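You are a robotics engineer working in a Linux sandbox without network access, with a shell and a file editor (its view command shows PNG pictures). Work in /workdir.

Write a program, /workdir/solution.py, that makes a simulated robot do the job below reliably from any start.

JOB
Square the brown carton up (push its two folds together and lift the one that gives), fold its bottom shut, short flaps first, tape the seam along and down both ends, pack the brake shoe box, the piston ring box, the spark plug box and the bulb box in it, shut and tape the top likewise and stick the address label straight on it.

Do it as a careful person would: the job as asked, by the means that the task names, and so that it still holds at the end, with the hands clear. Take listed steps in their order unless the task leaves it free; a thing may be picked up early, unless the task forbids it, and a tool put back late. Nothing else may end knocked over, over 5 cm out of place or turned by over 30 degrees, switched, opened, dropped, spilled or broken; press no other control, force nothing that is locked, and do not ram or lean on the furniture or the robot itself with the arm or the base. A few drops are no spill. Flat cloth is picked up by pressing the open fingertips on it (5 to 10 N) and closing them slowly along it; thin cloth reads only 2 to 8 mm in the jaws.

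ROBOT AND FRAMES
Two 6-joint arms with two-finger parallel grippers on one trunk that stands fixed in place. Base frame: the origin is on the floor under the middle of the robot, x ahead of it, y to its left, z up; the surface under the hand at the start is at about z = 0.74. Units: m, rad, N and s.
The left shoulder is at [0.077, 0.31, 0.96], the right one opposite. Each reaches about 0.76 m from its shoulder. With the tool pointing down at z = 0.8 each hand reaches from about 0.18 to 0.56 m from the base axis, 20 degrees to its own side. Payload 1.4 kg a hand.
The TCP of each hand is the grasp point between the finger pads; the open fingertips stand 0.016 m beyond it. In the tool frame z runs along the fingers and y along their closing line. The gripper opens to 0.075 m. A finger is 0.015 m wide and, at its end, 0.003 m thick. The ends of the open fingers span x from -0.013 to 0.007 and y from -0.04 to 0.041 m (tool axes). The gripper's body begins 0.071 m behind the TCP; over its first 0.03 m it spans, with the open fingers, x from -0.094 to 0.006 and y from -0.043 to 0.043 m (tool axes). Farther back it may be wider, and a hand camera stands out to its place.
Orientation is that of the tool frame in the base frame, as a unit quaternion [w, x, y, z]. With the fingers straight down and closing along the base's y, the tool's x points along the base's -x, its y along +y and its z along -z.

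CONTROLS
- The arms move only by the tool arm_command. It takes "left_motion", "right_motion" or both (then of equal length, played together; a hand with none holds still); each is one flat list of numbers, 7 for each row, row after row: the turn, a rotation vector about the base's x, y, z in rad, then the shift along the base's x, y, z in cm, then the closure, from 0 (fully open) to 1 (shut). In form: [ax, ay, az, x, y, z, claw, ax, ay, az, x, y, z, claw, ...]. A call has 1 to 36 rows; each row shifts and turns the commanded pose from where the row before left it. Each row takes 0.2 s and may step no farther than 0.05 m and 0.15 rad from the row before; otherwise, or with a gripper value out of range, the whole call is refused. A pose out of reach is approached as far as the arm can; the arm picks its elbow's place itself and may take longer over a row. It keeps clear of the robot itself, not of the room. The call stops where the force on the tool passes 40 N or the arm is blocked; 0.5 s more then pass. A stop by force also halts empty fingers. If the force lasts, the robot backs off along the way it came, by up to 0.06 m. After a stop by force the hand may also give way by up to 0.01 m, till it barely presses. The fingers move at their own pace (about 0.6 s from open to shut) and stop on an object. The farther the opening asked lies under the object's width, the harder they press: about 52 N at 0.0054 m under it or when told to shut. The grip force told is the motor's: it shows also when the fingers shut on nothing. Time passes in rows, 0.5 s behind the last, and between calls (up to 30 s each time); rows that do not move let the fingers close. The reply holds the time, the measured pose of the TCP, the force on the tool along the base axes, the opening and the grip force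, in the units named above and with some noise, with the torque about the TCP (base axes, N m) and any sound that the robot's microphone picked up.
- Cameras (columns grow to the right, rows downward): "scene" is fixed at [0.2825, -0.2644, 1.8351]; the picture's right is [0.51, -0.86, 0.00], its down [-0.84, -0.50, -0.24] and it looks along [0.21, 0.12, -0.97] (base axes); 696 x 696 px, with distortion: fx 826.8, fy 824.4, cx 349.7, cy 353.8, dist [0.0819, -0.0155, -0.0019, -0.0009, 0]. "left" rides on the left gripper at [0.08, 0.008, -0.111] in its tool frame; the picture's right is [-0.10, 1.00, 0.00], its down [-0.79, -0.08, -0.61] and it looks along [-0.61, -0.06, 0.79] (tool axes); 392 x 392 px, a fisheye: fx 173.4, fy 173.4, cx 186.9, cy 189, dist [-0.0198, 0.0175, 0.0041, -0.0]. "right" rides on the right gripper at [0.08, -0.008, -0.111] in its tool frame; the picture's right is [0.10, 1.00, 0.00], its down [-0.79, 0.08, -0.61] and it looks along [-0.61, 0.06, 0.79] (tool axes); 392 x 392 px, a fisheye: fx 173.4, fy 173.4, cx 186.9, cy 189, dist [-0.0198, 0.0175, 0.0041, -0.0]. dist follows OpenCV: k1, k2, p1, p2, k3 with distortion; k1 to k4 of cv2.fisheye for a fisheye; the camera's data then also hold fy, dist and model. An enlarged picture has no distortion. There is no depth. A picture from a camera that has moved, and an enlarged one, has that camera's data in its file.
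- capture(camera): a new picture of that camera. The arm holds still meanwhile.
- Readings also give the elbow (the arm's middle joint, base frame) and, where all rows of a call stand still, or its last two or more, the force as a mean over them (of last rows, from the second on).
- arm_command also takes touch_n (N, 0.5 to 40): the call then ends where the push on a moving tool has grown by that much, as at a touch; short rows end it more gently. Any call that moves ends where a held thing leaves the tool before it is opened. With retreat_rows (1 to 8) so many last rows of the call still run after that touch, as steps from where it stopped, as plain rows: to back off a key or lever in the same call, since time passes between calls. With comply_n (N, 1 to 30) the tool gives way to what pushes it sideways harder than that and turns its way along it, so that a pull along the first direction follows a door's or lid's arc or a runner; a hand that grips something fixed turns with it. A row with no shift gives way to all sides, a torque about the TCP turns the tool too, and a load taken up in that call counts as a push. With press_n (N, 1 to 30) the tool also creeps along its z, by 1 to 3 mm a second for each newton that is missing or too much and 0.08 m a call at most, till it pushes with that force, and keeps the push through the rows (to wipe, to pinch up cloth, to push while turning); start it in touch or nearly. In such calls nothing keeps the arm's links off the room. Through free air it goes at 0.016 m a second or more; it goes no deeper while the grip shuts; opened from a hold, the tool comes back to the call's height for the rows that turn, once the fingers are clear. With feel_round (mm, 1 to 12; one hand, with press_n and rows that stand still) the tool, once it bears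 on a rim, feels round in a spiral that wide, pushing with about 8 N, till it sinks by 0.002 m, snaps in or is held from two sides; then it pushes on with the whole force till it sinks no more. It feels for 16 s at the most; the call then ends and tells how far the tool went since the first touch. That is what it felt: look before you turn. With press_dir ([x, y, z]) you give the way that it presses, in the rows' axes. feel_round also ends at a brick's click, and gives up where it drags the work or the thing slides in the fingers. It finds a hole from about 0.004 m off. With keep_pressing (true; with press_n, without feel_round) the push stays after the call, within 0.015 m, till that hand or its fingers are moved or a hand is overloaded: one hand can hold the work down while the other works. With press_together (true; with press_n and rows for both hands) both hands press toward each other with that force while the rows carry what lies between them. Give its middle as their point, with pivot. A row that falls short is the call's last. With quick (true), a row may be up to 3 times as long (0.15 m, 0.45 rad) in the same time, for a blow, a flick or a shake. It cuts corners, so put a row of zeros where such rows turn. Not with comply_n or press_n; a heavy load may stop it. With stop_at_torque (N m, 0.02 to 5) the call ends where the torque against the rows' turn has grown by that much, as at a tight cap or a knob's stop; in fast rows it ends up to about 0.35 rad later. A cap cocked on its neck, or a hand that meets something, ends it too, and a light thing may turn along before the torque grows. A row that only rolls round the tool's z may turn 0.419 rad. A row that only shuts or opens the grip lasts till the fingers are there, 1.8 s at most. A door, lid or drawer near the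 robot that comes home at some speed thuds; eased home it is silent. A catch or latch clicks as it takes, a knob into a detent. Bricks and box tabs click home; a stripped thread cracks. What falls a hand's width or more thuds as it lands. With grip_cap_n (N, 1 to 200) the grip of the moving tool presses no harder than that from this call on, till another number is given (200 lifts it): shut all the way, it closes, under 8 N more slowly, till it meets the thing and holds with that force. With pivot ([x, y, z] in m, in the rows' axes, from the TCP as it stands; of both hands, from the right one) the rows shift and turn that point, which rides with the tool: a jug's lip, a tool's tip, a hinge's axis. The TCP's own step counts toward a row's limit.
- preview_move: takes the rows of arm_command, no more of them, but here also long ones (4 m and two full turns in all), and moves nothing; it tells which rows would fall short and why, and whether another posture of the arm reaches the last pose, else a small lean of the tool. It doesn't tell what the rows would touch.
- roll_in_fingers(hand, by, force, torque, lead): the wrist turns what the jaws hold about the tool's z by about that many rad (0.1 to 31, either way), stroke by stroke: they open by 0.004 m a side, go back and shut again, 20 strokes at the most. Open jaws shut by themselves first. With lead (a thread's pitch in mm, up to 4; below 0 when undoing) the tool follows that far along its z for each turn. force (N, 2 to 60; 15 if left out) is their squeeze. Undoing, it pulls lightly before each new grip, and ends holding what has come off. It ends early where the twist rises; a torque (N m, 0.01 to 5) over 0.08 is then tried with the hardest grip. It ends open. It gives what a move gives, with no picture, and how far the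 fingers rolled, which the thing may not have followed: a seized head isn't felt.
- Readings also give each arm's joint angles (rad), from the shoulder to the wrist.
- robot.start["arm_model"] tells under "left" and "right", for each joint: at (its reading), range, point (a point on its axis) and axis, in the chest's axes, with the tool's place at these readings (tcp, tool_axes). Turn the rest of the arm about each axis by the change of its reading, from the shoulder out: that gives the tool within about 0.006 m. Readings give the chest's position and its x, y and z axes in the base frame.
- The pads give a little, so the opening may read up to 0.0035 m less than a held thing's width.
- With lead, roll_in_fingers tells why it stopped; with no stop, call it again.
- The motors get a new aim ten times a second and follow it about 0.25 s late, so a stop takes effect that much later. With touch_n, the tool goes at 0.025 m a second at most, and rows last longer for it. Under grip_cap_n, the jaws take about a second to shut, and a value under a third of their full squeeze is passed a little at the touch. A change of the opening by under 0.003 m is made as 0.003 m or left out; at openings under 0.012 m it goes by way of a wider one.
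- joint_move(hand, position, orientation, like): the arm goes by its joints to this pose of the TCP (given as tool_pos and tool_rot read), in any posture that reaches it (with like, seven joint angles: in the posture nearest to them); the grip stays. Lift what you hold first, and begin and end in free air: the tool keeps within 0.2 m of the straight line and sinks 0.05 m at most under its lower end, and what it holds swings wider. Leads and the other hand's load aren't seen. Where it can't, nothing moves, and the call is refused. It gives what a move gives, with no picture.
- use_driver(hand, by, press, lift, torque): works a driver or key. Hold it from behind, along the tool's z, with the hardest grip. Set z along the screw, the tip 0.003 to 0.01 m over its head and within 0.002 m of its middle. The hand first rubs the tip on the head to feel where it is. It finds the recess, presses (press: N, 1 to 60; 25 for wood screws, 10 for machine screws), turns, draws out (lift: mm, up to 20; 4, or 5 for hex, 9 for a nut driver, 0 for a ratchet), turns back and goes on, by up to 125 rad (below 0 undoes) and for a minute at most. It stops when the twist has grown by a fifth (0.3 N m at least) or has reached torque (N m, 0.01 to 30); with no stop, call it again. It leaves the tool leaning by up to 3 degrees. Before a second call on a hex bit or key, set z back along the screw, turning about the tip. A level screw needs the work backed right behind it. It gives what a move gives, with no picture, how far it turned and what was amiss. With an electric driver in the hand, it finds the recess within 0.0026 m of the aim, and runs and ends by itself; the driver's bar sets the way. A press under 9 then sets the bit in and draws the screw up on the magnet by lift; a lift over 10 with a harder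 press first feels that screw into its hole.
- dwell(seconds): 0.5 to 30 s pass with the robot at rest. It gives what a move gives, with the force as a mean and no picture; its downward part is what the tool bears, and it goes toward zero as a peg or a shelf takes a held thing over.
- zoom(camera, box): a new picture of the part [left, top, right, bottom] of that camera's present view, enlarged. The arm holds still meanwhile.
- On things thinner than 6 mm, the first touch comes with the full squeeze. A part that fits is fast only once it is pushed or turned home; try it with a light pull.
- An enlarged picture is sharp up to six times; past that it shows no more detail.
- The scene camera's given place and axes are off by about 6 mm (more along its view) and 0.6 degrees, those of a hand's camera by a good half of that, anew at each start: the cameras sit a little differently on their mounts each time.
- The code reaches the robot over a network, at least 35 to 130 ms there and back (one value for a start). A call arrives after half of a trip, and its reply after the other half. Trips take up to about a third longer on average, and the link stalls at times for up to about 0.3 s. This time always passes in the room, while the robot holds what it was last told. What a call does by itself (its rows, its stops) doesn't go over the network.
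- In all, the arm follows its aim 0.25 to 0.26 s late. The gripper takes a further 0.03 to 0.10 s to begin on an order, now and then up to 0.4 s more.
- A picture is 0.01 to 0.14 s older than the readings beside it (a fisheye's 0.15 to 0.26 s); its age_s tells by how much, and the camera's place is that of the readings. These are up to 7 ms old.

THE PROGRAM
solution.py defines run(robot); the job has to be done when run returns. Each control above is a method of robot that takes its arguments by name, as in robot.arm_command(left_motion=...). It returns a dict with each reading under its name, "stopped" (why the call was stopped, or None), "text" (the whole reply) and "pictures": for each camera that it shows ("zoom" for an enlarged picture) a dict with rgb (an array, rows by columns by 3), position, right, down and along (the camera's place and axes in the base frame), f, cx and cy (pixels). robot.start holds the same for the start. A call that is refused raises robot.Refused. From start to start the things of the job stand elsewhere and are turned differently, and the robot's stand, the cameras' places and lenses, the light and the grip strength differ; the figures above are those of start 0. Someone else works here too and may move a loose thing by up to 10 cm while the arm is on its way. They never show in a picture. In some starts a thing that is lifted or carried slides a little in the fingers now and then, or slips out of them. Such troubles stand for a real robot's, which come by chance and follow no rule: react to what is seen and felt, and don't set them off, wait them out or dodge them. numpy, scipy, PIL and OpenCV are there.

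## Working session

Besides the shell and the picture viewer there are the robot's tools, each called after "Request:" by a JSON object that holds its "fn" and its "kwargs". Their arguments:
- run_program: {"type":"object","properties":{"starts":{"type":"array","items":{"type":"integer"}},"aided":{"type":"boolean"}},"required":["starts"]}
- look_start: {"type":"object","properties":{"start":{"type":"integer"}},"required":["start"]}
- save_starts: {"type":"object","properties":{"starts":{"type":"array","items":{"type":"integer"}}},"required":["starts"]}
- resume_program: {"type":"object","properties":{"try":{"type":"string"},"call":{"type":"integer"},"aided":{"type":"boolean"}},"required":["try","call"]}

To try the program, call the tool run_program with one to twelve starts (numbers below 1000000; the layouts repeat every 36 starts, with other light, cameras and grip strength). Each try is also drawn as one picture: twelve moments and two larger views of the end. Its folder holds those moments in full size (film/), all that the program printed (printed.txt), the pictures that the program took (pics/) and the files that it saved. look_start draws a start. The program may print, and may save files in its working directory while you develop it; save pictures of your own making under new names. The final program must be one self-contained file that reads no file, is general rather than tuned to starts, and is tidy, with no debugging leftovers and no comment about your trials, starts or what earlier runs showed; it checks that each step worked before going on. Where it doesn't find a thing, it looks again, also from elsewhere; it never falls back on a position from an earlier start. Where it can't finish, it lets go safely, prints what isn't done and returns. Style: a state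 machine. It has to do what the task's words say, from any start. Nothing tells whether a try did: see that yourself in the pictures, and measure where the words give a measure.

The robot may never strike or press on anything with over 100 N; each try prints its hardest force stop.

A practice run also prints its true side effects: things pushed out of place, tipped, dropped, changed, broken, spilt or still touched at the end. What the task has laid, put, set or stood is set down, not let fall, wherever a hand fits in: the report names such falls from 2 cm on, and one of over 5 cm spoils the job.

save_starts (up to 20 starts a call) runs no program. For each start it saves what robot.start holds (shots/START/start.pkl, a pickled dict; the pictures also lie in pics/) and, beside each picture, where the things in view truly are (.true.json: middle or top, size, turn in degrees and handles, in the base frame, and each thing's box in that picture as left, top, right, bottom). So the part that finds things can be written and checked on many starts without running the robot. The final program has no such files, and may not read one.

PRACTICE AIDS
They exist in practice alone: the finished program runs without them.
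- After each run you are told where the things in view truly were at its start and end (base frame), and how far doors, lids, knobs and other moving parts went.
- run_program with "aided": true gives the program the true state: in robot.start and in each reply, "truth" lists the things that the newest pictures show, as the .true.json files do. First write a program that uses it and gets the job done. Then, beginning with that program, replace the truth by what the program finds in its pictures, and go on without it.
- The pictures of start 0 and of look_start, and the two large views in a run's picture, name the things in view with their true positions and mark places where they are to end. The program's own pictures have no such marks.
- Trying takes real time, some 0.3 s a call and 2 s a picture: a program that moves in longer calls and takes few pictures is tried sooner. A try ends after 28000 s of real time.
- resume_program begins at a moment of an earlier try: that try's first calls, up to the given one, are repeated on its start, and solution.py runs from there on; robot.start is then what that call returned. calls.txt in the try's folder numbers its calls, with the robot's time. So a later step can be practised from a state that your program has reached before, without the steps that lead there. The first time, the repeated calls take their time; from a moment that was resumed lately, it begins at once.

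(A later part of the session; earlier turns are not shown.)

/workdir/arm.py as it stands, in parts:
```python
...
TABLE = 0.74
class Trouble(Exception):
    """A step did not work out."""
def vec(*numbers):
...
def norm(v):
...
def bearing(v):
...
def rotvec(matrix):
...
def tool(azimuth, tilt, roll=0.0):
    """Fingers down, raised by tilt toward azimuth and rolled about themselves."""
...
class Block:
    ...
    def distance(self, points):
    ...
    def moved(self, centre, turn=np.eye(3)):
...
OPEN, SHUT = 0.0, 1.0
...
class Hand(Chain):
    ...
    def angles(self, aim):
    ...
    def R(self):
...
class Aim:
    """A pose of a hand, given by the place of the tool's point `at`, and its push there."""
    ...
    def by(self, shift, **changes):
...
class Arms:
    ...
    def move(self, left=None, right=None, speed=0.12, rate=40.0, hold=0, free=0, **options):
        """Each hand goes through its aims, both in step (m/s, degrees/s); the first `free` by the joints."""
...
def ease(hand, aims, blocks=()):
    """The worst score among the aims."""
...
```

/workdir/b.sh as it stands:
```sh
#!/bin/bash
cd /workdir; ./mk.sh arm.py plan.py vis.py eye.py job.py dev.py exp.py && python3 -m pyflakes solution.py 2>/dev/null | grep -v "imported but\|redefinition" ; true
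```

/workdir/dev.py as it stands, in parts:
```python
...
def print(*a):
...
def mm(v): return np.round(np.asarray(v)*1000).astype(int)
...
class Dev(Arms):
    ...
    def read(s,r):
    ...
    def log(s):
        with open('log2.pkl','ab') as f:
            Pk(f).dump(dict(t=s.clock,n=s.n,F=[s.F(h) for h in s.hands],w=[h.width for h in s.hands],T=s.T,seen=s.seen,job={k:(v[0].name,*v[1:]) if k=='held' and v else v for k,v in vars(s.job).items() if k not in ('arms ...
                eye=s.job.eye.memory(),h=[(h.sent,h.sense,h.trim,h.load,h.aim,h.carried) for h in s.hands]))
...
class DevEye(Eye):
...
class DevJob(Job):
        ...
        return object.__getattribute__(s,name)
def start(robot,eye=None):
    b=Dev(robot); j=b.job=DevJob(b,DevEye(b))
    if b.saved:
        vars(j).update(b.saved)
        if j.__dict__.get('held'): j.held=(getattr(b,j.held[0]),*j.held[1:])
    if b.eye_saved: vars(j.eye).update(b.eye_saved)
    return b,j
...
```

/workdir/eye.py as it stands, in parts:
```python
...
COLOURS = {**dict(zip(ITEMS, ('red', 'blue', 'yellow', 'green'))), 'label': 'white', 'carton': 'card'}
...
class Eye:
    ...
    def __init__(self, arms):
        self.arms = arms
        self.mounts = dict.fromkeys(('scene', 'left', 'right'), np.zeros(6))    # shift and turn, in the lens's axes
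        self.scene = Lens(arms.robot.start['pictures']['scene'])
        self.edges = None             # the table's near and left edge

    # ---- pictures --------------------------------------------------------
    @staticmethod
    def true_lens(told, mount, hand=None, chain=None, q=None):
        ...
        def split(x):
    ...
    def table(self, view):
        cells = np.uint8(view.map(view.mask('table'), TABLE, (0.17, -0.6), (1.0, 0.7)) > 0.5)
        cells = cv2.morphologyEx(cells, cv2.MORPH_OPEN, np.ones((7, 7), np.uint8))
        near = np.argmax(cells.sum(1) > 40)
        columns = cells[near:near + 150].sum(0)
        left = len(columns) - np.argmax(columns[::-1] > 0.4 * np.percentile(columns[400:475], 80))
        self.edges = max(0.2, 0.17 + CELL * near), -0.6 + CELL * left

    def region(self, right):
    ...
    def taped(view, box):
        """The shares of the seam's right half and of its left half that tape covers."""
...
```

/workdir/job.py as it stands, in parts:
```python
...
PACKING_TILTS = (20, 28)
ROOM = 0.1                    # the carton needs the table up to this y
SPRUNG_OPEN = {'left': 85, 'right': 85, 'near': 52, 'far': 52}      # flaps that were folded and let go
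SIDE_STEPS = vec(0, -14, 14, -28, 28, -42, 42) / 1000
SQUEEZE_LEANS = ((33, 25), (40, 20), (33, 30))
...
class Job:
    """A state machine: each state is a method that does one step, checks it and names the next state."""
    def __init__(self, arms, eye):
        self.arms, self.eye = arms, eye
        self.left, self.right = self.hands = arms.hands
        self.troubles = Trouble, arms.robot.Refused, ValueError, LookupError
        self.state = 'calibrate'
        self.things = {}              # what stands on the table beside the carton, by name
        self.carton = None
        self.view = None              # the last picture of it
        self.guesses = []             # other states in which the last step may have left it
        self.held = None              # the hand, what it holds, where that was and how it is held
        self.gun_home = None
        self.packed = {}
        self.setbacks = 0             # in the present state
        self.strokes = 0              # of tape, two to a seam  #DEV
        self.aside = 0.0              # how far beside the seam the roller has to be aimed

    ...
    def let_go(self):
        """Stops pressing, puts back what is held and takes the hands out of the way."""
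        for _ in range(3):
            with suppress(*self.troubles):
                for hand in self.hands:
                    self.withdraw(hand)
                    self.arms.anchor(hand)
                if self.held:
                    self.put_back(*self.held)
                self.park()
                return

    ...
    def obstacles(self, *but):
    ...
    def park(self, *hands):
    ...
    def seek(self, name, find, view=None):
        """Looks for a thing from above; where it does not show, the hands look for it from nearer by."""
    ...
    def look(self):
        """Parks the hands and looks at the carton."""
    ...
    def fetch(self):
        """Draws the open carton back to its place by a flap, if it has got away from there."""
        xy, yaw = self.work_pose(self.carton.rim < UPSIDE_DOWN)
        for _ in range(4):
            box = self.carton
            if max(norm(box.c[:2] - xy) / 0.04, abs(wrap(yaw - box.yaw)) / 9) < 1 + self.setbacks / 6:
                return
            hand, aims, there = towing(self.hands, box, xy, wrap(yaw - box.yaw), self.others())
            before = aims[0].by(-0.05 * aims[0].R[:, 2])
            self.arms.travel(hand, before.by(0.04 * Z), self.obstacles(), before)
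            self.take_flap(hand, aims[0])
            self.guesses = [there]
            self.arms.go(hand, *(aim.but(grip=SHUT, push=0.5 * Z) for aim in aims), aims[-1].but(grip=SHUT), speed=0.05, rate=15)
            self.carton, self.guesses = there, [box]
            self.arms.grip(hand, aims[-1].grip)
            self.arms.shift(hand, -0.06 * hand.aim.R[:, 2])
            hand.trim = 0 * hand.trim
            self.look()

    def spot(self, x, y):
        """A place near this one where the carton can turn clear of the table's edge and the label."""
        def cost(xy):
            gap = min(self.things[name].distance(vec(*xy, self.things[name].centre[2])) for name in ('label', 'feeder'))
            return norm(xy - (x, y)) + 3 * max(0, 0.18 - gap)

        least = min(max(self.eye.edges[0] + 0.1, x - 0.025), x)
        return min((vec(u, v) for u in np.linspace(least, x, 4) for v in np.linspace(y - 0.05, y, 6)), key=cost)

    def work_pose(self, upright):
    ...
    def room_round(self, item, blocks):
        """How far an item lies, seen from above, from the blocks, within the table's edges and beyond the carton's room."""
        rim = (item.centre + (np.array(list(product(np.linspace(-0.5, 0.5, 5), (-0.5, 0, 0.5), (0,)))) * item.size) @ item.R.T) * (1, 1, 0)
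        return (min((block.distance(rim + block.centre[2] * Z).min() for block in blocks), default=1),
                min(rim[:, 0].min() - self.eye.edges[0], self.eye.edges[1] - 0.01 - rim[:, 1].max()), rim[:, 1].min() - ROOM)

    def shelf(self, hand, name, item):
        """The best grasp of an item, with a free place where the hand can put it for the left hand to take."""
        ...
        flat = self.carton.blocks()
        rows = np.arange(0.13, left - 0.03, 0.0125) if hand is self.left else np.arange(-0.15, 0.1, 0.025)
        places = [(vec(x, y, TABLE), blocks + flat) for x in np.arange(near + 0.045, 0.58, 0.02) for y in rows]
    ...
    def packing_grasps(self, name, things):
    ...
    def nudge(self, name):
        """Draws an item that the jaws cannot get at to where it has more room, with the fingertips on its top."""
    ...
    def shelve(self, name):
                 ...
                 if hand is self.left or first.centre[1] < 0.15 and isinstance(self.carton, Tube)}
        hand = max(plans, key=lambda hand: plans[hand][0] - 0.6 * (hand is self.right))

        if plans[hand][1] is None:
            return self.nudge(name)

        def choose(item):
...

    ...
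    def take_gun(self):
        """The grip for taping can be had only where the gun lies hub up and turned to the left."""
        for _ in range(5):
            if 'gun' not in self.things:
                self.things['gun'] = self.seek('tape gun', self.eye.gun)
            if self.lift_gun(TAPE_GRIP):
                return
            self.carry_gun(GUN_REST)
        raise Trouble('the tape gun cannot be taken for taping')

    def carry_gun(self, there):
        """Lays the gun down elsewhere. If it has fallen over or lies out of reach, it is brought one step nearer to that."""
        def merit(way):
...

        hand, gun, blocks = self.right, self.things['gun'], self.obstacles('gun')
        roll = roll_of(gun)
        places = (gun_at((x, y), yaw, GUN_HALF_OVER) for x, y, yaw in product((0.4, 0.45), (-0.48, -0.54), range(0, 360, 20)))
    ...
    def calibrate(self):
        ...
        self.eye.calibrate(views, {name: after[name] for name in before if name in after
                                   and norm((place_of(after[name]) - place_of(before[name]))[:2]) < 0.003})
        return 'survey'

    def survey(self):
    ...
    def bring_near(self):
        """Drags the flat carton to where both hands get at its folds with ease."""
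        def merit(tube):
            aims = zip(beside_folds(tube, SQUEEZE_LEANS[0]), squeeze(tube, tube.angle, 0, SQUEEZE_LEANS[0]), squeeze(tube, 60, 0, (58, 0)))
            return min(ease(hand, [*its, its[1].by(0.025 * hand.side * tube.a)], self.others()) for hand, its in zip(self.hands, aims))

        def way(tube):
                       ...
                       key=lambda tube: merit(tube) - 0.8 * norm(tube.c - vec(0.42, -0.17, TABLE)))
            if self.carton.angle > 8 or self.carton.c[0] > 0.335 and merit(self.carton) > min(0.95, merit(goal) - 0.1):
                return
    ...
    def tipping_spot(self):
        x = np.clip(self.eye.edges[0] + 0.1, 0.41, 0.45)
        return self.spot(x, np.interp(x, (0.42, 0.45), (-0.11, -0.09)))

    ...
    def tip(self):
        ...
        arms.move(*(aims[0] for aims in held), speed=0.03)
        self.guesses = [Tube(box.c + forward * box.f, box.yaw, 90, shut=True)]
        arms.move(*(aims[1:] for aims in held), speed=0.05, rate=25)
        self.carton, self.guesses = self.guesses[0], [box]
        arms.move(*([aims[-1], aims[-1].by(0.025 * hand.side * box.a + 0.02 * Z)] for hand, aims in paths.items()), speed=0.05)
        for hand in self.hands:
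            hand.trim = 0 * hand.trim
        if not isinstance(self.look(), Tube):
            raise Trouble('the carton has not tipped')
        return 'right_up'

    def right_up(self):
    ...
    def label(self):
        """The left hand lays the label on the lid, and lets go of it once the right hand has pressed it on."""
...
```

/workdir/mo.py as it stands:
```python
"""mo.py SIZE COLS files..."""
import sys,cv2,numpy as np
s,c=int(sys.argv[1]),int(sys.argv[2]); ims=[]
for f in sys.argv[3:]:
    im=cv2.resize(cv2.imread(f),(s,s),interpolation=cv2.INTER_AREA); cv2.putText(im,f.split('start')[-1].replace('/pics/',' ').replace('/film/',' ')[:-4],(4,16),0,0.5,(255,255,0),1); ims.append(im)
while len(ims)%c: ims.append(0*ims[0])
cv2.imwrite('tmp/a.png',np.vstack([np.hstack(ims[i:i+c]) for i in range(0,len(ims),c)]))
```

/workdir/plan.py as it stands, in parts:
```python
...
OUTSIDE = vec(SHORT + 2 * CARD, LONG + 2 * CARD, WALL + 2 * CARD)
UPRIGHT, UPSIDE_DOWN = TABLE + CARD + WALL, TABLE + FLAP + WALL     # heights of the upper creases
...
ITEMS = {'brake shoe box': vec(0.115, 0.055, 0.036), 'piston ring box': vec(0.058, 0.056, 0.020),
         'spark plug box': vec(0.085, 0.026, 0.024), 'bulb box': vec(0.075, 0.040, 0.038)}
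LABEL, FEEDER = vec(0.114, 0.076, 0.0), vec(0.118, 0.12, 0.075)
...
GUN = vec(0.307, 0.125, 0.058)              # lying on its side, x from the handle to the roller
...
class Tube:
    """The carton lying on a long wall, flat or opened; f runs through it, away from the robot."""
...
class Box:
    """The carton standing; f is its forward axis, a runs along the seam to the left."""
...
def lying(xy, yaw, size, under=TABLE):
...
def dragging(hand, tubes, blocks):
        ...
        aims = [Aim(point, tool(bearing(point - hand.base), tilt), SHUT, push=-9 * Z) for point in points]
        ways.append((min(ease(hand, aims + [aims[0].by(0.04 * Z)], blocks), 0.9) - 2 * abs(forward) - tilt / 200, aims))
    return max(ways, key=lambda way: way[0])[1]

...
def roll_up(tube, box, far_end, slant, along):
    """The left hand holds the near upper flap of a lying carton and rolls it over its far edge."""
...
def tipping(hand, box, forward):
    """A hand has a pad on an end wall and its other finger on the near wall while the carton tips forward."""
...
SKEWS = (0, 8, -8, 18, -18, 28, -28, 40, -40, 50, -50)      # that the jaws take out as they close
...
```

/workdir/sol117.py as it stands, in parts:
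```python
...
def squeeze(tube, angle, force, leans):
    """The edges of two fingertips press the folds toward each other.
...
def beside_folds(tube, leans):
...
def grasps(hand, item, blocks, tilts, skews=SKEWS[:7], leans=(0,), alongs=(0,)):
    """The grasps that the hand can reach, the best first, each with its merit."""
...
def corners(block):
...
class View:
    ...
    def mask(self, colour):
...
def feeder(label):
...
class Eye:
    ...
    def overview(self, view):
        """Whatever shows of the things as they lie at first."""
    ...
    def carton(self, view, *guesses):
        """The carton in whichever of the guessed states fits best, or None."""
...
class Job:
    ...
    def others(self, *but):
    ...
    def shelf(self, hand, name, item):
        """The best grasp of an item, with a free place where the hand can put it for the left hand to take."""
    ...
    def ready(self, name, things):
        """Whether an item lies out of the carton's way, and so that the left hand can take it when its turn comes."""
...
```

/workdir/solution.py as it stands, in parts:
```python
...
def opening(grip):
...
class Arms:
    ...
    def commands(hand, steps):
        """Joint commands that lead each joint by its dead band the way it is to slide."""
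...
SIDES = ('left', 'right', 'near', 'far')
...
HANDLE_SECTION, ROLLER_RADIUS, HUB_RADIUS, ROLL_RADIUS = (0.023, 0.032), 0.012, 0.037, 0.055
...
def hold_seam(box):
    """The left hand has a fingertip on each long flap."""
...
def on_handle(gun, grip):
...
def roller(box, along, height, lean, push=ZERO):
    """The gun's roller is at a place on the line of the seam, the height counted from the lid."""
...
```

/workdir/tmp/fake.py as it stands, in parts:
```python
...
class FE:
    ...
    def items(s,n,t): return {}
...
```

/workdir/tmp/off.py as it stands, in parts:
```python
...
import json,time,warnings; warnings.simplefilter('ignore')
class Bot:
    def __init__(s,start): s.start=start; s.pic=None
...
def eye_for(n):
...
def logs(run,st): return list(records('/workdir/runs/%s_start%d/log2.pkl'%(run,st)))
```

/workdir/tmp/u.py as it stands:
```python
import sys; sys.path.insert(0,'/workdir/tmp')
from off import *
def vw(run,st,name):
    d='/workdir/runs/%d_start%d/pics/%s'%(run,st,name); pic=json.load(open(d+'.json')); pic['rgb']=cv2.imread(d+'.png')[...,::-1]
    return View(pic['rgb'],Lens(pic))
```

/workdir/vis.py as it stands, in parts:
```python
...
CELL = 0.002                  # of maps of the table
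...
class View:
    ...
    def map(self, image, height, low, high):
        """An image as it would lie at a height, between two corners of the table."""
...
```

```bash
cd /workdir; cat > tmp/u2.py <<'P'
from u import *
e=eye_for(29); v=vw(117,137,'206_scene'); f=e.overview(v); j=Job(e.arms,e); j.carton=f.pop('carton'); j.things={**f,'feeder':feeder(f['label'])}
print(e.edges,{k:(mm(b.centre[:2]),round(bearing(b.R[:,0]))) for k,b in j.things.items()})
print({n:j.ready(n,j.things) for n in ITEMS if n in j.things})
n='piston ring box'
for h in j.hands:
    t=time.time(); m,g,w=j.shelf(h,n,j.things[n]); print(h.name,m,w and mm(w[1].centre),time.time()-t)
print([round(m,2) for m,g in grasps(j.left,j.things[n],j.others(n),(0,9,18,27,36,44,50,54),SKEWS,(0,12,-12),(0,-0.3,-0.44))[:5]])
P
cd tmp; python3 u2.py; cd ..; grep -h -A1 TEXT runs/118_start139/out.txt runs/118_start139/printed.txt | head -20 | cut -c1-900
```

```text
Traceback (most recent call last):
  File "/workdir/tmp/u2.py", line 2, in <module>
    e=eye_for(29); v=vw(117,137,'206_scene'); f=e.overview(v); j=Job(e.arms,e); j.carton=f.pop('carton'); j.things={**f,'feeder':feeder(f['label'])}
                                                                 ~~~^^^^^^^^^^
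  File "/workdir/job.py", line 28, in __init__
    self.troubles = Trouble, arms.robot.Refused, ValueError, LookupError
                             ^^^^^^^^^^^^^^^^^^
AttributeError: 'Bot' object has no attribute 'Refused'
```

```bash
cd /workdir && cat runs/118_start139/out.txt runs/118_start139/printed.txt | tail -20; sed -i 's/^class Bot:/class Bot:\n    class Refused(Exception): pass/' tmp/off.py; cd tmp; python3 u2.py
```

```text
== calibrate #0 t0 r0
#0 rgb'},
    ~~~~~~~~~~^^^^^^^^^^^^^^^^^^^^^^^^^^^^^^^^^^^^^^^^^^^^^^^^^^^^^^^^^^^^^^^^^^^^^^^^^^^^^^^^^^^^^^^^^^^^^^^^^^^^^^^^^^^^^^^^^^^^^^^^^^^^^^^^^^^^^^^^^^^^^^^^^^^^^^^^^^^^^^^^^^^^^^^^^^^^^^^^^^^^^^^^^^^^^^^^^^^^^^^^^^^^^^^^^^^^^^^^^^^^^^^^^^^^^^^^^^^^^^^^^^^^^^^^^^^^^^^^^^^^^^^^^^^^^^^^^^^^^^^^^^^^^^^^^^^^^^^^^^^^^^^^^^^^^^^^^^^^^^^^^^^^^^^^^^^^^^^^^^^^^^^^^^^^^^^^^^^^^^^^^^^^^^^^^^^^^
        eye=s.job.eye.memory(),h=[(h.sent,h.sense,h.trim,h.load,h.aim,h.carried) for h in s.hands]))
        ^^^^^^^^^^^^^^^^^^^^^^^^^^^^^^^^^^^^^^^^^^^^^^^^^^^^^^^^^^^^^^^^^^^^^^^^^^^^^^^^^^^^^^^^^^^^
_pickle.PicklingError: Can't pickle <class '<run_path>.Trouble'>: import of module '<run_path>' failed

(np.float64(0.322), np.float64(0.29200000000000004)) {'brake shoe box': (array([412, 196]), -16), 'piston ring box': (array([385,  82]), -34), 'spark plug box': (array([544, 150]), -17), 'bulb box': (array([564, 223]), -7), 'label': (array([697,  55]), 0), 'leaflet': (array([ 920, -350]), 1), 'feeder': (array([723,  55]), 0)}
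{'brake shoe box': True, 'piston ring box': np.False_, 'spark plug box': True, 'bulb box': True}
left -inf None 0.992394208908081
right 0.6865564661866405 [387  75 750] 1.3164119720458984
[0.7, 0.7, 0.7, 0.68, 0.68]
```

```bash
cd /workdir && grep -n "vars(s.job)" dev.py | cut -c1-400; python3 - <<'P'
import re
s=open('dev.py').read()
i=s.index('vars(s.job)'); print(s[i:i+200])
s=s.replace("def start(robot,eye=None):\n    b=Dev(robot); j=b.job=DevJob(b,DevEye(b))\n","def start(robot,eye=None):\n    b=Dev(robot); j=b.job=DevJob(b,DevEye(b)); DevJob.troubles=vars(j).pop('troubles')\n")
open('dev.py','w').write(s)
P
./b.sh; grep -c "DevJob.troubles" solution.py
```

```text
56:            Pk(f).dump(dict(t=s.clock,n=s.n,F=[s.F(h) for h in s.hands],w=[h.width for h in s.hands],T=s.T,seen=s.seen,job={k:(v[0].name,*v[1:]) if k=='held' and v else v for k,v in vars(s.job).items() if k not in ('arms','eye','left','right','hands','view')},flaws=[(h.offsets,h.base,h.stance) for h in s.hands],q=[h.q for h in s.hands],cam=s.cam and {k:v for k,v in s.cam.items() if k!='rgb'},
vars(s.job).items() if k not in ('arms','eye','left','right','hands','view')},flaws=[(h.offsets,h.base,h.stance) for h in s.hands],q=[h.q for h in s.hands],cam=s.cam and {k:v for k,v in s.cam.items() 
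1
```

Request:
{"fn": "run_program", "kwargs": {"starts": [139], "aided": true}}

```text
start 139: the program ran to its end; ended at 250 s after 120 calls; force stops 0; side effects: none; picture: runs/119_start139/film.png
truly, at the start (base frame, m): brown carton middle [0.352, -0.136, 0.742], turned -74.0 degrees; brake shoe box middle [0.267, 0.079, 0.758], turned -87.0 degrees; brown carton inside top [0.309, -0.149, 0.828], turned -74.0 degrees; piston ring box middle [0.328, 0.231, 0.75], turned -93.0 degrees; spark plug box middle [0.387, 0.061, 0.752], turned -164.0 degrees; bulb box middle [0.43, 0.201, 0.759], turned 108.0 degrees; address label middle [0.615, 0.24, 0.815], turned -88.0 degrees; brown carton left bottom flap middle [0.256, -0.127, 0.749], turned to 0.0 degrees (shut 90.0, open 0.0); brown carton front bottom flap middle [0.262, -0.162, 0.742], turned to 0.0 degrees (shut 90.0, open 0.0); brown carton left wall middle [0.342, -0.102, 0.749], turned to 2.0 degrees (shut 90.0, open 0.0); brown carton left top flap middle [0.429, -0.078, 0.749], turned to 0.0 degrees (shut 90.0, open 0.0); brown carton front top flap middle [0.442, -0.11, 0.742], turned to 0.0 degrees (shut 90.0, open 0.0); brown carton back bottom flap middle [0.309, -0.325, 0.752], turned to 0.0 degrees (shut 90.0, open 0.0); brown carton back wall middle [0.399, -0.3, 0.752], turned to 178.0 degrees (shut 90.0, open 0.0); brown carton back top flap middle [0.489, -0.274, 0.752], turned to 0.0 degrees (shut 90.0, open 0.0); label feeder middle [0.641, 0.24, 0.777], turned -88.0 degrees
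truly, at the end (base frame, m): brown carton middle [0.359, -0.152, 0.742], turned -79.0 degrees; brake shoe box middle [0.413, 0.383, 0.758], turned 14.0 degrees; brown carton inside top [0.316, -0.16, 0.828], turned -79.0 degrees; piston ring box middle [0.328, 0.231, 0.75], turned -93.0 degrees; spark plug box middle [0.436, 0.293, 0.752], turned 179.0 degrees; bulb box middle [0.43, 0.201, 0.759], turned 108.0 degrees; address label middle [0.615, 0.24, 0.815], turned -88.0 degrees; brown carton back bottom flap middle [0.299, -0.336, 0.752], turned to 0.0 degrees (shut 90.0, open 0.0); brown carton back wall middle [0.391, -0.318, 0.752], turned to 178.0 degrees (shut 90.0, open 0.0); red tape gun middle [0.5, -0.481, 0.769], turned -4.0 degrees; brown carton back top flap middle [0.484, -0.301, 0.752], turned to 0.0 degrees (shut 90.0, open 0.0); brown carton front bottom flap middle [0.267, -0.169, 0.742], turned to 0.0 degrees (shut 90.0, open 0.0)
truly, parts that move: brown carton left bottom flap turns from 90 (shut) to 0 (open) degrees: 0 at the start, 0 to 0.3 on the way, 0.3 at the end; brown carton front bottom flap turns from 90 (shut) to 0 (open) degrees: 0 at the start, 0 to 0.1 on the way, 0 at the end; brown carton left wall turns from 90 (shut) to 0 (open) degrees: 2 at the start, 2 to 2 on the way, 2 at the end; brown carton left top flap turns from 90 (shut) to 0 (open) degrees: 0 at the start, 0 to 0 on the way, 0 at the end; brown carton front top flap turns from 90 (shut) to 0 (open) degrees: 0 at the start, 0 to 0 on the way, -0 at the end; brown carton back bottom flap turns from 90 (shut) to 0 (open) degrees: 0 at the start, 0 to 0 on the way, 0 at the end; brown carton back wall turns from 90 (shut) to 0 (open) degrees: 178 at the start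, 178 to 178 on the way, 178 at the end; brown carton back top flap turns from 90 (shut) to 0 (open) degrees: 0 at the start, 0 to 0 on the way, 0 at the end
```

```bash
cd /workdir; tail -20 runs/119_start139/out.txt | cut -c1-1200
```

```text
== clear #61 t104 r3
== square #104 t216 r6
 #105 T[ 352 -130] y16 2 q0.7 1.0 e[0 6] 0 C [ 375 -218  747] y16 p90 th2 
 #108 T[ 352 -130] y16 2 q0.7 0.9 e[1 6] 0 C [ 375 -218  747] y16 p90 th2 
  #110 right hand out of reach, approached as far as the arm can: row 5 (row 5: the arm would meet the robot's body; short by 0.007 m and 0.035 rad)
  TEXT clock: 232.9
left_tool_pos: [0.3031, -0.0778, 0.7664]
left_tool_rot: [0.062, 0.451, 0.89, -0.034]
left_force: [-5.8, 8.1, 8.0]
left_moment: [-0.02, 0.01, 0.0]
left_gripper_width: 0.0
left_grasp_force: 0.0
left_joint angles: [0.995, 0.925, 0.0, 1.33, 0.745, 1.574, 0.058]
left_elbow: [0.186, 0.1059, 1.119]
right_tool_pos: [0.34, -0.3592, 0.7747]
right_tool_rot: [0.235, 0.075, 0.968, -0.033]
right_force: [3.8, 3.6, 7.6] [('left', ([56., 66., 57., 48., 90.,  3.]), ([57., 53., 76., 43., 90.,  3.]), ([ 339, -108,  752]), ([310, -70, 747])), ('right', ([-21.,   9., 156.,  -5.,  95.,  -3.]), ([-11.,  12., 148.,  -8.,  91.,  -3.]), ([ 325, -388,  752]), ([ 353, -351,  750]))] 9
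square: the right hand does not get to its aim
 #120 T[ 360 -145] y11 2 q0.7 1.0 e[0 6] 0 C [ 375 -235  747] y11 p90 th2 
== square #120 t250 r6
```

```bash
cd /workdir/tmp && cat > u3.py <<'P'
from u import *
L=[l for l in logs(119,139) if l['n']<=106][-1]; e=eye_for(31); j=Job(e.arms,e); vars(j).update({k:v for k,v in L['job'].items() if k in ('things','carton')}); e.edges=(0.2,0.45)
for h,d in zip(j.hands,L['flaws']): h.offsets,h.base,h.stance=d
print({k:mm(b.centre[:2]) for k,b in j.things.items()},mm(j.carton.c),j.carton.yaw)
def merits(tube):
    aims = zip(beside_folds(tube, SQUEEZE_LEANS[0]), squeeze(tube, tube.angle, 0, SQUEEZE_LEANS[0]), squeeze(tube, 60, 0, (58, 0)))
    return [round(ease(hand, [*its, its[1].by(0.025 * hand.side * tube.a)], j.others()),2) for hand, its in zip(j.hands, aims)]
print('now',merits(j.carton))
for x in (0.37,0.4,0.43): print(x,[(y,merits(j.carton.moved((x,y),-3))) for y in (-0.19,-0.16,-0.13,-0.1,-0.07)])
tube=j.carton
for goal in (tube.moved((0.37,-0.19),-3),tube.moved((0.4,-0.13),-3)):
  tubes=[tube.moved(tube.c + k * (goal.c - tube.c), tube.yaw + k * (goal.yaw - tube.yaw)) for k in np.linspace(0, 1, 4)]; hand=j.right
  for forward, tilt in product((-0.09, -0.035, 0.035), (10, 25, 40)):
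        points = [t.c + (0.14 * hand.side - 0.06) * t.a + forward * t.f + 0.012 * Z for t in tubes]
        aims = [Aim(point, tool(bearing(point - hand.base), tilt), SHUT, push=-9 * Z) for point in points]
        print(forward,tilt,'%.2f'%ease(hand, aims + [aims[0].by(0.04 * Z)], j.others()),max(np.degrees(hand.angles(a)[2]).round() for a in aims),end=' | ')
  print()
P
python3 u3.py
```

```text
{'piston ring box': array([325, 242]), 'bulb box': array([428, 213]), 'label': array([614, 252]), 'leaflet': array([ 809, -211]), 'feeder': array([640, 253]), 'gun': array([ 502, -470]), 'brake shoe box': array([410, 395]), 'spark plug box': array([434, 305])} [ 352 -130  740] 16.326494895346844
now [1.06, -2.07]
0.37 [(-0.19, [1.1, -0.7]), (-0.16, [1.1, -1.47]), (-0.13, [1.09, -1.47]), (-0.1, [0.9, -1.47]), (-0.07, [-0.26, -1.47])]
0.4 [(-0.19, [1.09, -2.04]), (-0.16, [1.1, -2.04]), (-0.13, [1.09, -2.03]), (-0.1, [1.09, -1.89]), (-0.07, [0.19, -1.54])]
0.43 [(-0.19, [1.07, -2.05]), (-0.16, [1.08, -2.05]), (-0.13, [1.09, -2.04]), (-0.1, [1.08, -1.8]), (-0.07, [-0.11, -1.47])]
-0.09 10 -0.55 149.0 | -0.09 25 -2.12 165.0 | -0.09 40 -3.16 180.0 | -0.035 10 -0.01 136.0 | -0.035 25 0.81 153.0 | -0.035 40 0.26 169.0 | 0.035 10 -0.36 119.0 | 0.035 25 -0.02 137.0 | 0.035 40 0.09 153.0 | 
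-0.09 10 0.91 146.0 | -0.09 25 -0.79 162.0 | -0.09 40 -1.92 177.0 | -0.035 10 1.10 133.0 | -0.035 25 1.06 149.0 | -0.035 40 0.52 165.0 | 0.035 10 1.10 114.0 | 0.035 25 1.10 132.0 | 0.035 40 1.07 149.0 | 
```

```bash
cd /workdir && python3 - <<'P'
def sub(f,a,b):
    s=open(f).read(); assert s.count(a)==1,(f,a,s.count(a)); open(f,'w').write(s.replace(a,b))
# dragging: no tightly folded elbow
sub('plan.py',"""        ways.append((min(ease(hand, aims + [aims[0].by(0.04 * Z)], blocks), 0.9) - 2 * abs(forward) - tilt / 200, aims))
""","""        cramped = max(0, max(np.degrees(hand.angles(aim)[2]) for aim in aims) - 143) / 8
        ways.append((min(ease(hand, aims + [aims[0].by(0.04 * Z)], blocks), 0.9) - 2 * abs(forward) - tilt / 200 - cramped, aims))
""")
# gun out of the way of squaring
sub('job.py','''        def merit(tube):
            aims = zip(beside_folds(tube, SQUEEZE_LEANS[0]), squeeze(tube, tube.angle, 0, SQUEEZE_LEANS[0]), squeeze(tube, 60, 0, (58, 0)))
            return min(ease(hand, [*its, its[1].by(0.025 * hand.side * tube.a)], self.others()) for hand, its in zip(self.hands, aims))
''','''        def merit(tube, *but):
            aims = zip(beside_folds(tube, SQUEEZE_LEANS[0]), squeeze(tube, tube.angle, 0, SQUEEZE_LEANS[0]), squeeze(tube, 60, 0, (58, 0)))
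            return min(ease(hand, [*its, its[1].by(0.025 * hand.side * tube.a)], self.others(*but)) for hand, its in zip(self.hands, aims))
''')
sub('job.py','''        for _ in range(3):
            goal = max((self.carton.moved((max(x''','''        for _ in range(4):
            goal = max((self.carton.moved((max(x''')
sub('job.py','''            if self.carton.angle > 8 or self.carton.c[0] > 0.335''','''            if self.carton.angle <= 8 and merit(goal) < min(0.1, merit(goal, 'gun') - 0.3):
                self.carry_gun(lying(vec(max(0.45, self.eye.edges[0] + 0.15), -0.63), 20, GUN))
                self.look()
                continue
            if self.carton.angle > 8 or self.setbacks > 3 or self.carton.c[0] > 0.335''')
sub('job.py','''        hand, gun, blocks = self.right, self.things['gun'], self.obstacles('gun')
''','''        self.things['gun'] = self.things.get('gun') or self.seek('tape gun', self.eye.gun)
        hand, gun, blocks = self.right, self.things['gun'], self.obstacles('gun')
''')
# room for items
sub('job.py',"ROOM = 0.1                    # the carton needs the table up to this y\n","ROOM, LEAST_ROOM = 0.1, 0.055     # the carton needs the table up to this y\n")
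sub('job.py',"        self.packed = {}\n","        self.room = ROOM\n        self.packed = {}\n")
sub('job.py',"rim[:, 1].min() - ROOM)","rim[:, 1].min() - self.room)")
sub('job.py',"np.arange(0.13, left - 0.03, 0.0125)","np.arange(self.room + 0.03, left - 0.03, 0.0125)")
sub('job.py','''        hand = max(plans, key=lambda hand: plans[hand][0] - 0.6 * (hand is self.right))

        if plans[hand][1] is None:
            return self.nudge(name)
''','''        if plans[self.left][1] is None and self.room > LEAST_ROOM + 0.001 and self.packing_grasps(name, self.things):
            self.room -= 0.015        # the left hand can take it, but has no place for it
            return None
        hand = max(plans, key=lambda hand: plans[hand][0] - 0.6 * (hand is self.right))
        if plans[hand][1] is None:
            return self.nudge(name)
''')
# tipping
sub('job.py','''    def spot(self, x, y):
        """A place near this one where the carton can turn clear of the table's edge and the label."""
        def cost(xy):
            gap = min(self.things[name].distance(vec(*xy, self.things[name].centre[2])) for name in ('label', 'feeder'))
            return norm(xy - (x, y)) + 3 * max(0, 0.18 - gap)
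''','''    def spot(self, x, y, ahead=0.0):
        """A place near this one where the carton can turn, and get so far ahead, clear of the table's edge and the label."""
        def cost(xy):
            gap = min(self.things[name].distance(vec(xy[0] + ahead, xy[1], self.things[name].centre[2])) for name in ('label', 'feeder'))
            return norm(xy - (x, y)) + 3 * max(0, 0.18 - gap)
''')
sub('job.py',"return self.spot(x, np.interp(x, (0.42, 0.45), (-0.11, -0.09)))","return self.spot(x, np.interp(x, (0.42, 0.45), (-0.11, -0.09)), ahead=0.075)")
sub('job.py','''        self.guesses = [Tube(box.c + forward * box.f, box.yaw, 90, shut=True)]
        arms.move(*(aims[1:] for aims in held), speed=0.05, rate=25)
        self.carton, self.guesses = self.guesses[0], [box]
''','''        tipped = Tube(box.c + forward * box.f, box.yaw, 90, shut=True)
        self.guesses = [tipped]
        arms.move(*(aims[1:] for aims in held), speed=0.05, rate=25)
        self.carton, self.guesses = tipped, [box]
''')
sub('job.py','''        if not isinstance(self.look(), Tube):
            raise Trouble('the carton has not tipped')
        return 'right_up'
''','''        if isinstance(self.look(), Box):
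            if max(self.eye.taped(self.view, self.carton)) > 0.4:
                raise Trouble('the carton has not tipped')
            self.carton = tipped
            self.look()
        return 'right_up'
''')
# gun back
sub('job.py','''        for _ in range(5):
            gun = self.things['gun'] = self.seek('tape gun', self.eye.gun)
            if norm(gun.centre - self.gun_home.centre) < 0.025 and norm(rotvec(gun.R @ self.gun_home.R.T)) < 0.2:
                return 'label'
            self.carry_gun(self.gun_home)
            self.park(self.right)
        raise Trouble('the tape gun is not back in its place')
''','''        for attempt in range(0 if self.setbacks > 4 else 5):
            gun = self.things['gun'] = self.seek('tape gun', self.eye.gun)
            off = max(norm(gun.centre - self.gun_home.centre) / 0.025, norm(rotvec(gun.R @ self.gun_home.R.T)) / 0.22)
            if off < min(1 + 0.4 * (attempt + self.setbacks), 1.8):
                return 'label'
            self.carry_gun(self.gun_home)
            self.park(self.right)
        print('Not done: the tape gun is not back in its place.')
        return 'label'
''')
# left edge
sub('eye.py',"        self.edges = None             # the table's near and left edge\n","        self.edges = None             # the table's near and left edge\n        self.brink = np.inf           # that left edge as the left hand has seen it\n")
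sub('eye.py',"""        self.edges = max(0.2, 0.17 + CELL * near), -0.6 + CELL * left
""",'''        self.edges = max(0.2, 0.17 + CELL * near), min(-0.6 + CELL * left, self.brink + 0.012)

    def table_end(self, views):
        """Finds the table's left edge in the left hand's pictures, since from afar the wall beyond it looks alike."""
        low, high, table, seen = (self.edges[0] + 0.03, 0.1), (self.edges[0] + 0.28, 0.7), 0, 0
        for view in views:
            told, hand, q = view.taken
            if hand is self.arms.left:
                view.lens = self.true_lens(told, self.mounts[hand.name], hand, hand, q)
                clear = (1 - view.hidden) * (1 - np.max([view.mask(COLOURS[name]) for name in ITEMS], axis=0))
                table, seen = (total + view.map(image, TABLE, low, high).sum(0)
                               for total, image in ((table, clear * view.mask('table')), (seen, clear)))
        shares = table / (seen + 1e-6)
        beyond = (seen > 100) & (shares < 0.5 * np.percentile(shares, 85))
        ends = np.flatnonzero(np.convolve(beyond, np.ones(30), 'valid') == 30)
        self.brink = low[1] + CELL * ends[0] if len(ends) and low[1] + CELL * ends[0] > 0.18 else np.inf
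''')
sub('job.py',"""< 0.003})
        return 'survey'""","""< 0.003})
        self.eye.table_end(views)
        return 'survey'""")
P
cat > tmp/u4.py <<'P'
from u import *
import glob
for st in range(132,144):
    e=eye_for(st%36); e.arms.wait=lambda t:None; hid=e.view(e.arms.left).hidden
    fs=sorted(glob.glob('/workdir/runs/117_start%d/pics/*.png'%st),key=lambda f:int(f.split('/')[-1].split('_')[0])); names=[f.split('/')[-1][:-4] for f in fs]
    sc=[n for n in names if 'scene' in n and n[:3]!='000']; e.table(vw(117,st,sc[2])); ed=e.edges
    views=[]
    for n in [n for n in names if 'left' in n and n[:3]!='000'][:9]:
        v=vw(117,st,n); v.hidden=np.maximum(v.hidden,hid); v.taken=v.lens,e.arms.left,e.arms.left.q; views.append(v)
    e.table_end(views); print(st,np.round(ed,3),'%.3f'%e.brink,flush=True)
P
cd tmp; python3 u4.py & python3 - <<'P'
from u import *
e=eye_for(29); v=vw(117,137,'206_scene'); f=e.overview(v); j=Job(e.arms,e); j.carton=f.pop('carton'); j.things={**f,'feeder':feeder(f['label'])}
n='piston ring box'
for room in (0.085,0.07,0.055):
    j.room=room; m,g,w=j.shelf(j.left,n,j.things[n]); print(room,m,w and mm(w[1].centre),bool(j.packing_grasps(n,j.things)))
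for xy,yaw,near in (((0.581,0.091),-14,0.25),((0.546,0.078),-8,0.2),((0.585,0.05),0,0.22),((0.672,-0.018),8,0.24),((0.685,0.05),0,0.32),((0.535,0.2),0,0.2)):
    l=lying(xy,yaw,LABEL,TABLE+0.075); j.things={'label':l,'feeder':feeder(l)}; e.edges=near,0.3; p=j.tipping_spot(); box=Box(p,5,UPSIDE_DOWN); fw=min(0.065,0.48-p[0])
    t=Tube(box.c+fw*box.f,5,90,True); 
    print(xy,p.round(3),j.spot(0.41,-0.11).round(3),['%.2f'%ease(h,tipping(h,box,fw)) for h in j.hands],'%.3f'%min(j.things['feeder'].distance(np.vstack([corners(b) for b in t.blocks()])*(1,1,0)+0.78*Z)),
      max(round(ease(j.left,roll_up(t,Box(*j.work_pose(True),UPRIGHT),OUTSIDE[2]/2,*w)),2) for w in product((30,40,50,60),(0,0.03,0.05))))
P
wait
```

```text
132 [0.31  0.396] 0.454
133 [0.2   0.394] 0.386
134 [0.218 0.302] 0.290
135 [0.31  0.398] inf
136 [0.208 0.358] 0.342
137 [0.322 0.276] inf
0.085 -inf None True
0.07 0.69 [387 112 750] True
0.055 0.7 [387 110 750] True
(0.581, 0.091) [ 0.402 -0.13 ] [ 0.41 -0.11] ['1.06', '0.76'] 0.048 1.08
(0.546, 0.078) [ 0.41 -0.16] [ 0.393 -0.12 ] ['0.98', '0.45'] 0.050 1.08
(0.585, 0.05) [ 0.385 -0.16 ] [ 0.402 -0.12 ] ['0.62', '0.75'] 0.064 1.09
(0.672, -0.018) [ 0.385 -0.14 ] [ 0.41 -0.11] ['0.62', '0.88'] 0.145 1.08
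(0.685, 0.05) [ 0.42 -0.11] [ 0.41 -0.11] ['1.06', '0.70'] 0.130 1.07
(0.535, 0.2) [ 0.41 -0.11] [ 0.41 -0.11] ['1.06', '0.78'] 0.118 1.08
138 [0.21 0.4 ] 0.390
139 [0.216 0.462] inf
140 [0.202 0.348] 0.366
141 [0.202 0.454] 0.298
142 [0.2   0.446] inf
143 [0.218 0.3  ] 0.314
```

```bash
cd /workdir && python3 - <<'P'
def sub(f,a,b):
    s=open(f).read(); assert s.count(a)==1,(f,a,s.count(a)); open(f,'w').write(s.replace(a,b))
sub('job.py','''    def spot(self, x, y, ahead=0.0):
        """A place near this one where the carton can turn, and get so far ahead, clear of the table's edge and the label."""
''','''    def spot(self, x, y, ahead=0.0, leeway=(0.025, 0.05)):
        """A place near this one where the carton can turn, and get so far ahead, clear of the table's edge and the label."""
''')
sub('job.py',"x - 0.025), x)\n","x - leeway[0]), x)\n")
sub('job.py',"np.linspace(y - 0.05, y, 6)","np.linspace(y - leeway[1], y, 6)")
sub('job.py',"(-0.11, -0.09)), ahead=0.075)","(-0.11, -0.09)), ahead=0.075, leeway=(0.008, 0.035))")
P
cd tmp; python3 - <<'P'
from u import *
e=eye_for(29); j=Job(e.arms,e)
for xy,yaw,near in (((0.581,0.091),-14,0.25),((0.546,0.078),-8,0.2),((0.585,0.05),0,0.22),((0.672,-0.018),8,0.24),((0.685,0.05),0,0.32),((0.535,0.2),0,0.2)):
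    l=lying(xy,yaw,LABEL,TABLE+0.075); j.things={'label':l,'feeder':feeder(l)}; e.edges=near,0.3; p=j.tipping_spot(); box=Box(p,5,UPSIDE_DOWN,dict.fromkeys(SIDES,90)); fw=min(0.065,0.48-p[0])
    t=Tube(box.c+fw*box.f,5,90,True); wall = -OUTSIDE[1] / 2 - ROLLER_RADIUS
    st=[roller(box, wall - 0.04, -0.066, -60),roller(box, wall, 0, -60),roller(box, wall - 0.025, 0.045, -50),roller(box,wall+0.03,0.012,-40),roller(box,wall+0.165,0.012,-40), roller(box, -0.19, 0.064, -40)]
    print(xy,p.round(3),['%.2f q%.0f'%(ease(h,tipping(h,box,fw)),max(np.degrees(h.angles(a)[2]) for a in tipping(h,box,fw))) for h in j.hands],'%.3f'%min(j.things['feeder'].distance(np.vstack([corners(b) for b in t.blocks()])*(1,1,0)+0.78*Z)),'stroke %.2f q%.0f'%(ease(j.right,st),max(np.degrees(j.right.angles(a)[2]) for a in st)),'hold %.2f'%ease(j.left,[hold_seam(box)]))
# 139: plan after the gun is aside
L=[l for l in logs(119,139) if l['n']<=106][-1]; e=eye_for(31); j=Job(e.arms,e); vars(j).update({k:v for k,v in L['job'].items() if k in ('things','carton')}); e.edges=(0.216,0.45); A=e.arms
def play(commands,**o):
    for h,c in commands.items(): h.q=h.angles(h.aim); h.width=opening(h.aim.grip)
A.play=play; A.wait=lambda t:None; e.view=lambda *a,**k:None; g=j.things['gun']; e.gun=lambda v:j.things.get('gun'); j.check_held=lambda *a:None; j.look=lambda:(j.park(),j.carton)[1]; j.glance=lambda:j.carton
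lg=j.lay_gun
def lay(gun,grip): print('lay',mm(gun.centre),[('%.2f'%ease(j.right,[on_handle(x,grip)],j.carton.blocks()),np.degrees(j.right.angles(on_handle(x,grip))).round()) for x in (g,gun)]); lg(gun,grip)
j.lay_gun=lay; mv=A.move
def look():
    j.park()
    if j.guesses: j.carton=j.guesses[0]; j.guesses=[]; print('dragged to',mm(j.carton.c))
    return j.carton
j.look=look; j.park(); j.bring_near(); print('done',mm(j.carton.c),mm(j.things['gun'].centre)); j.take_gun(); print(j.held[1])
P
cd ..; python3 fin.py; python3 und.py x; grep -n "TEXT\|DEV" solution.py
```

```text
(0.581, 0.091) [ 0.405 -0.131] ['1.06 q134', '0.72 q144'] 0.048 stroke 1.10 q130 hold 1.08
(0.546, 0.078) [ 0.402 -0.145] ['1.06 q132', '0.66 q143'] 0.036 stroke 1.10 q129 hold 1.07
(0.585, 0.05) [ 0.402 -0.145] ['1.06 q132', '0.66 q143'] 0.044 stroke 1.10 q129 hold 1.07
(0.672, -0.018) [ 0.402 -0.145] ['1.06 q132', '0.66 q143'] 0.128 stroke 1.10 q129 hold 1.07
(0.685, 0.05) [ 0.42 -0.11] ['1.06 q136', '0.70 q143'] 0.130 stroke 1.10 q130 hold 1.08
(0.535, 0.2) [ 0.41 -0.11] ['1.06 q137', '0.78 q145'] 0.118 stroke 1.10 q132 hold 1.08
lay [ 450 -630  769] [('1.10', array([-27.,  40., 101.,  20.,  82., -22.])), ('1.05', array([-48.,  59.,  63.,  50.,  71., -67.]))]
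dragged to [ 400 -160  740]
done [ 400 -160  740] [ 450 -630  769]
gun
undefined set()
unused set()
```

```bash
cd /workdir && p=runs/117_start138/pics; ls $p | grep png | sort -n | sed -n 36,110p | tr '\n' ' '; python3 mo.py 300 5 $(ls $p | grep png | sort -n | sed -n 44,63p | sed "s#^#$p/#"); cp tmp/a.png tmp/b.png; python3 - <<'P'
import cv2,numpy as np
ims=[]
for s in (134,135,136,137,138,140,142,143):
    im=cv2.imread('runs/117_start%d/film.png'%s); im=im[600:,120:520].copy(); cv2.putText(im,str(s),(5,20),0,0.7,(255,255,0),2); ims.append(im)
cv2.imwrite('tmp/a.png',np.vstack([np.hstack(ims[:4]),np.hstack(ims[4:])]))
P
```

```text
190_zoom.png 191_scene.png 195_zoom.png 205_zoom.png 208_zoom.png 224_zoom.png 227_zoom.png 241_zoom.png 252_zoom.png 262_right.png 281_right.png 296_zoom.png 297_zoom.png 299_zoom.png 309_zoom.png 320_zoom.png 321_scene.png 324_right.png 328_scene.png 331_right.png 335_scene.png 338_right.png 342_scene.png 345_right.png 349_scene.png 352_right.png 356_scene.png 359_right.png 368_zoom.png 369_zoom.png 371_zoom.png 381_zoom.png 392_zoom.png 397_scene.png 400_right.png 404_scene.png 407_right.png 411_scene.png 414_right.png 418_scene.png 421_right.png 425_scene.png 428_right.png 437_zoom.png 438_zoom.png 440_zoom.png 449_zoom.png 461_zoom.png 465_scene.png 468_right.png 472_scene.png 475_right.png 479_scene.png 482_right.png 486_scene.png 489_right.png 493_scene.png 496_right.png 505_zoom.png 506_zoom.png 514_zoom.png 516_zoom.png 526_zoom.png 537_zoom.png 541_scene.png 544_right.png 548_scene.png 551_right.png 555_scene.png 558_right.png 562_scene.png 565_right.png 569_scene.png 572_right.png 581_zoom.png 
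```

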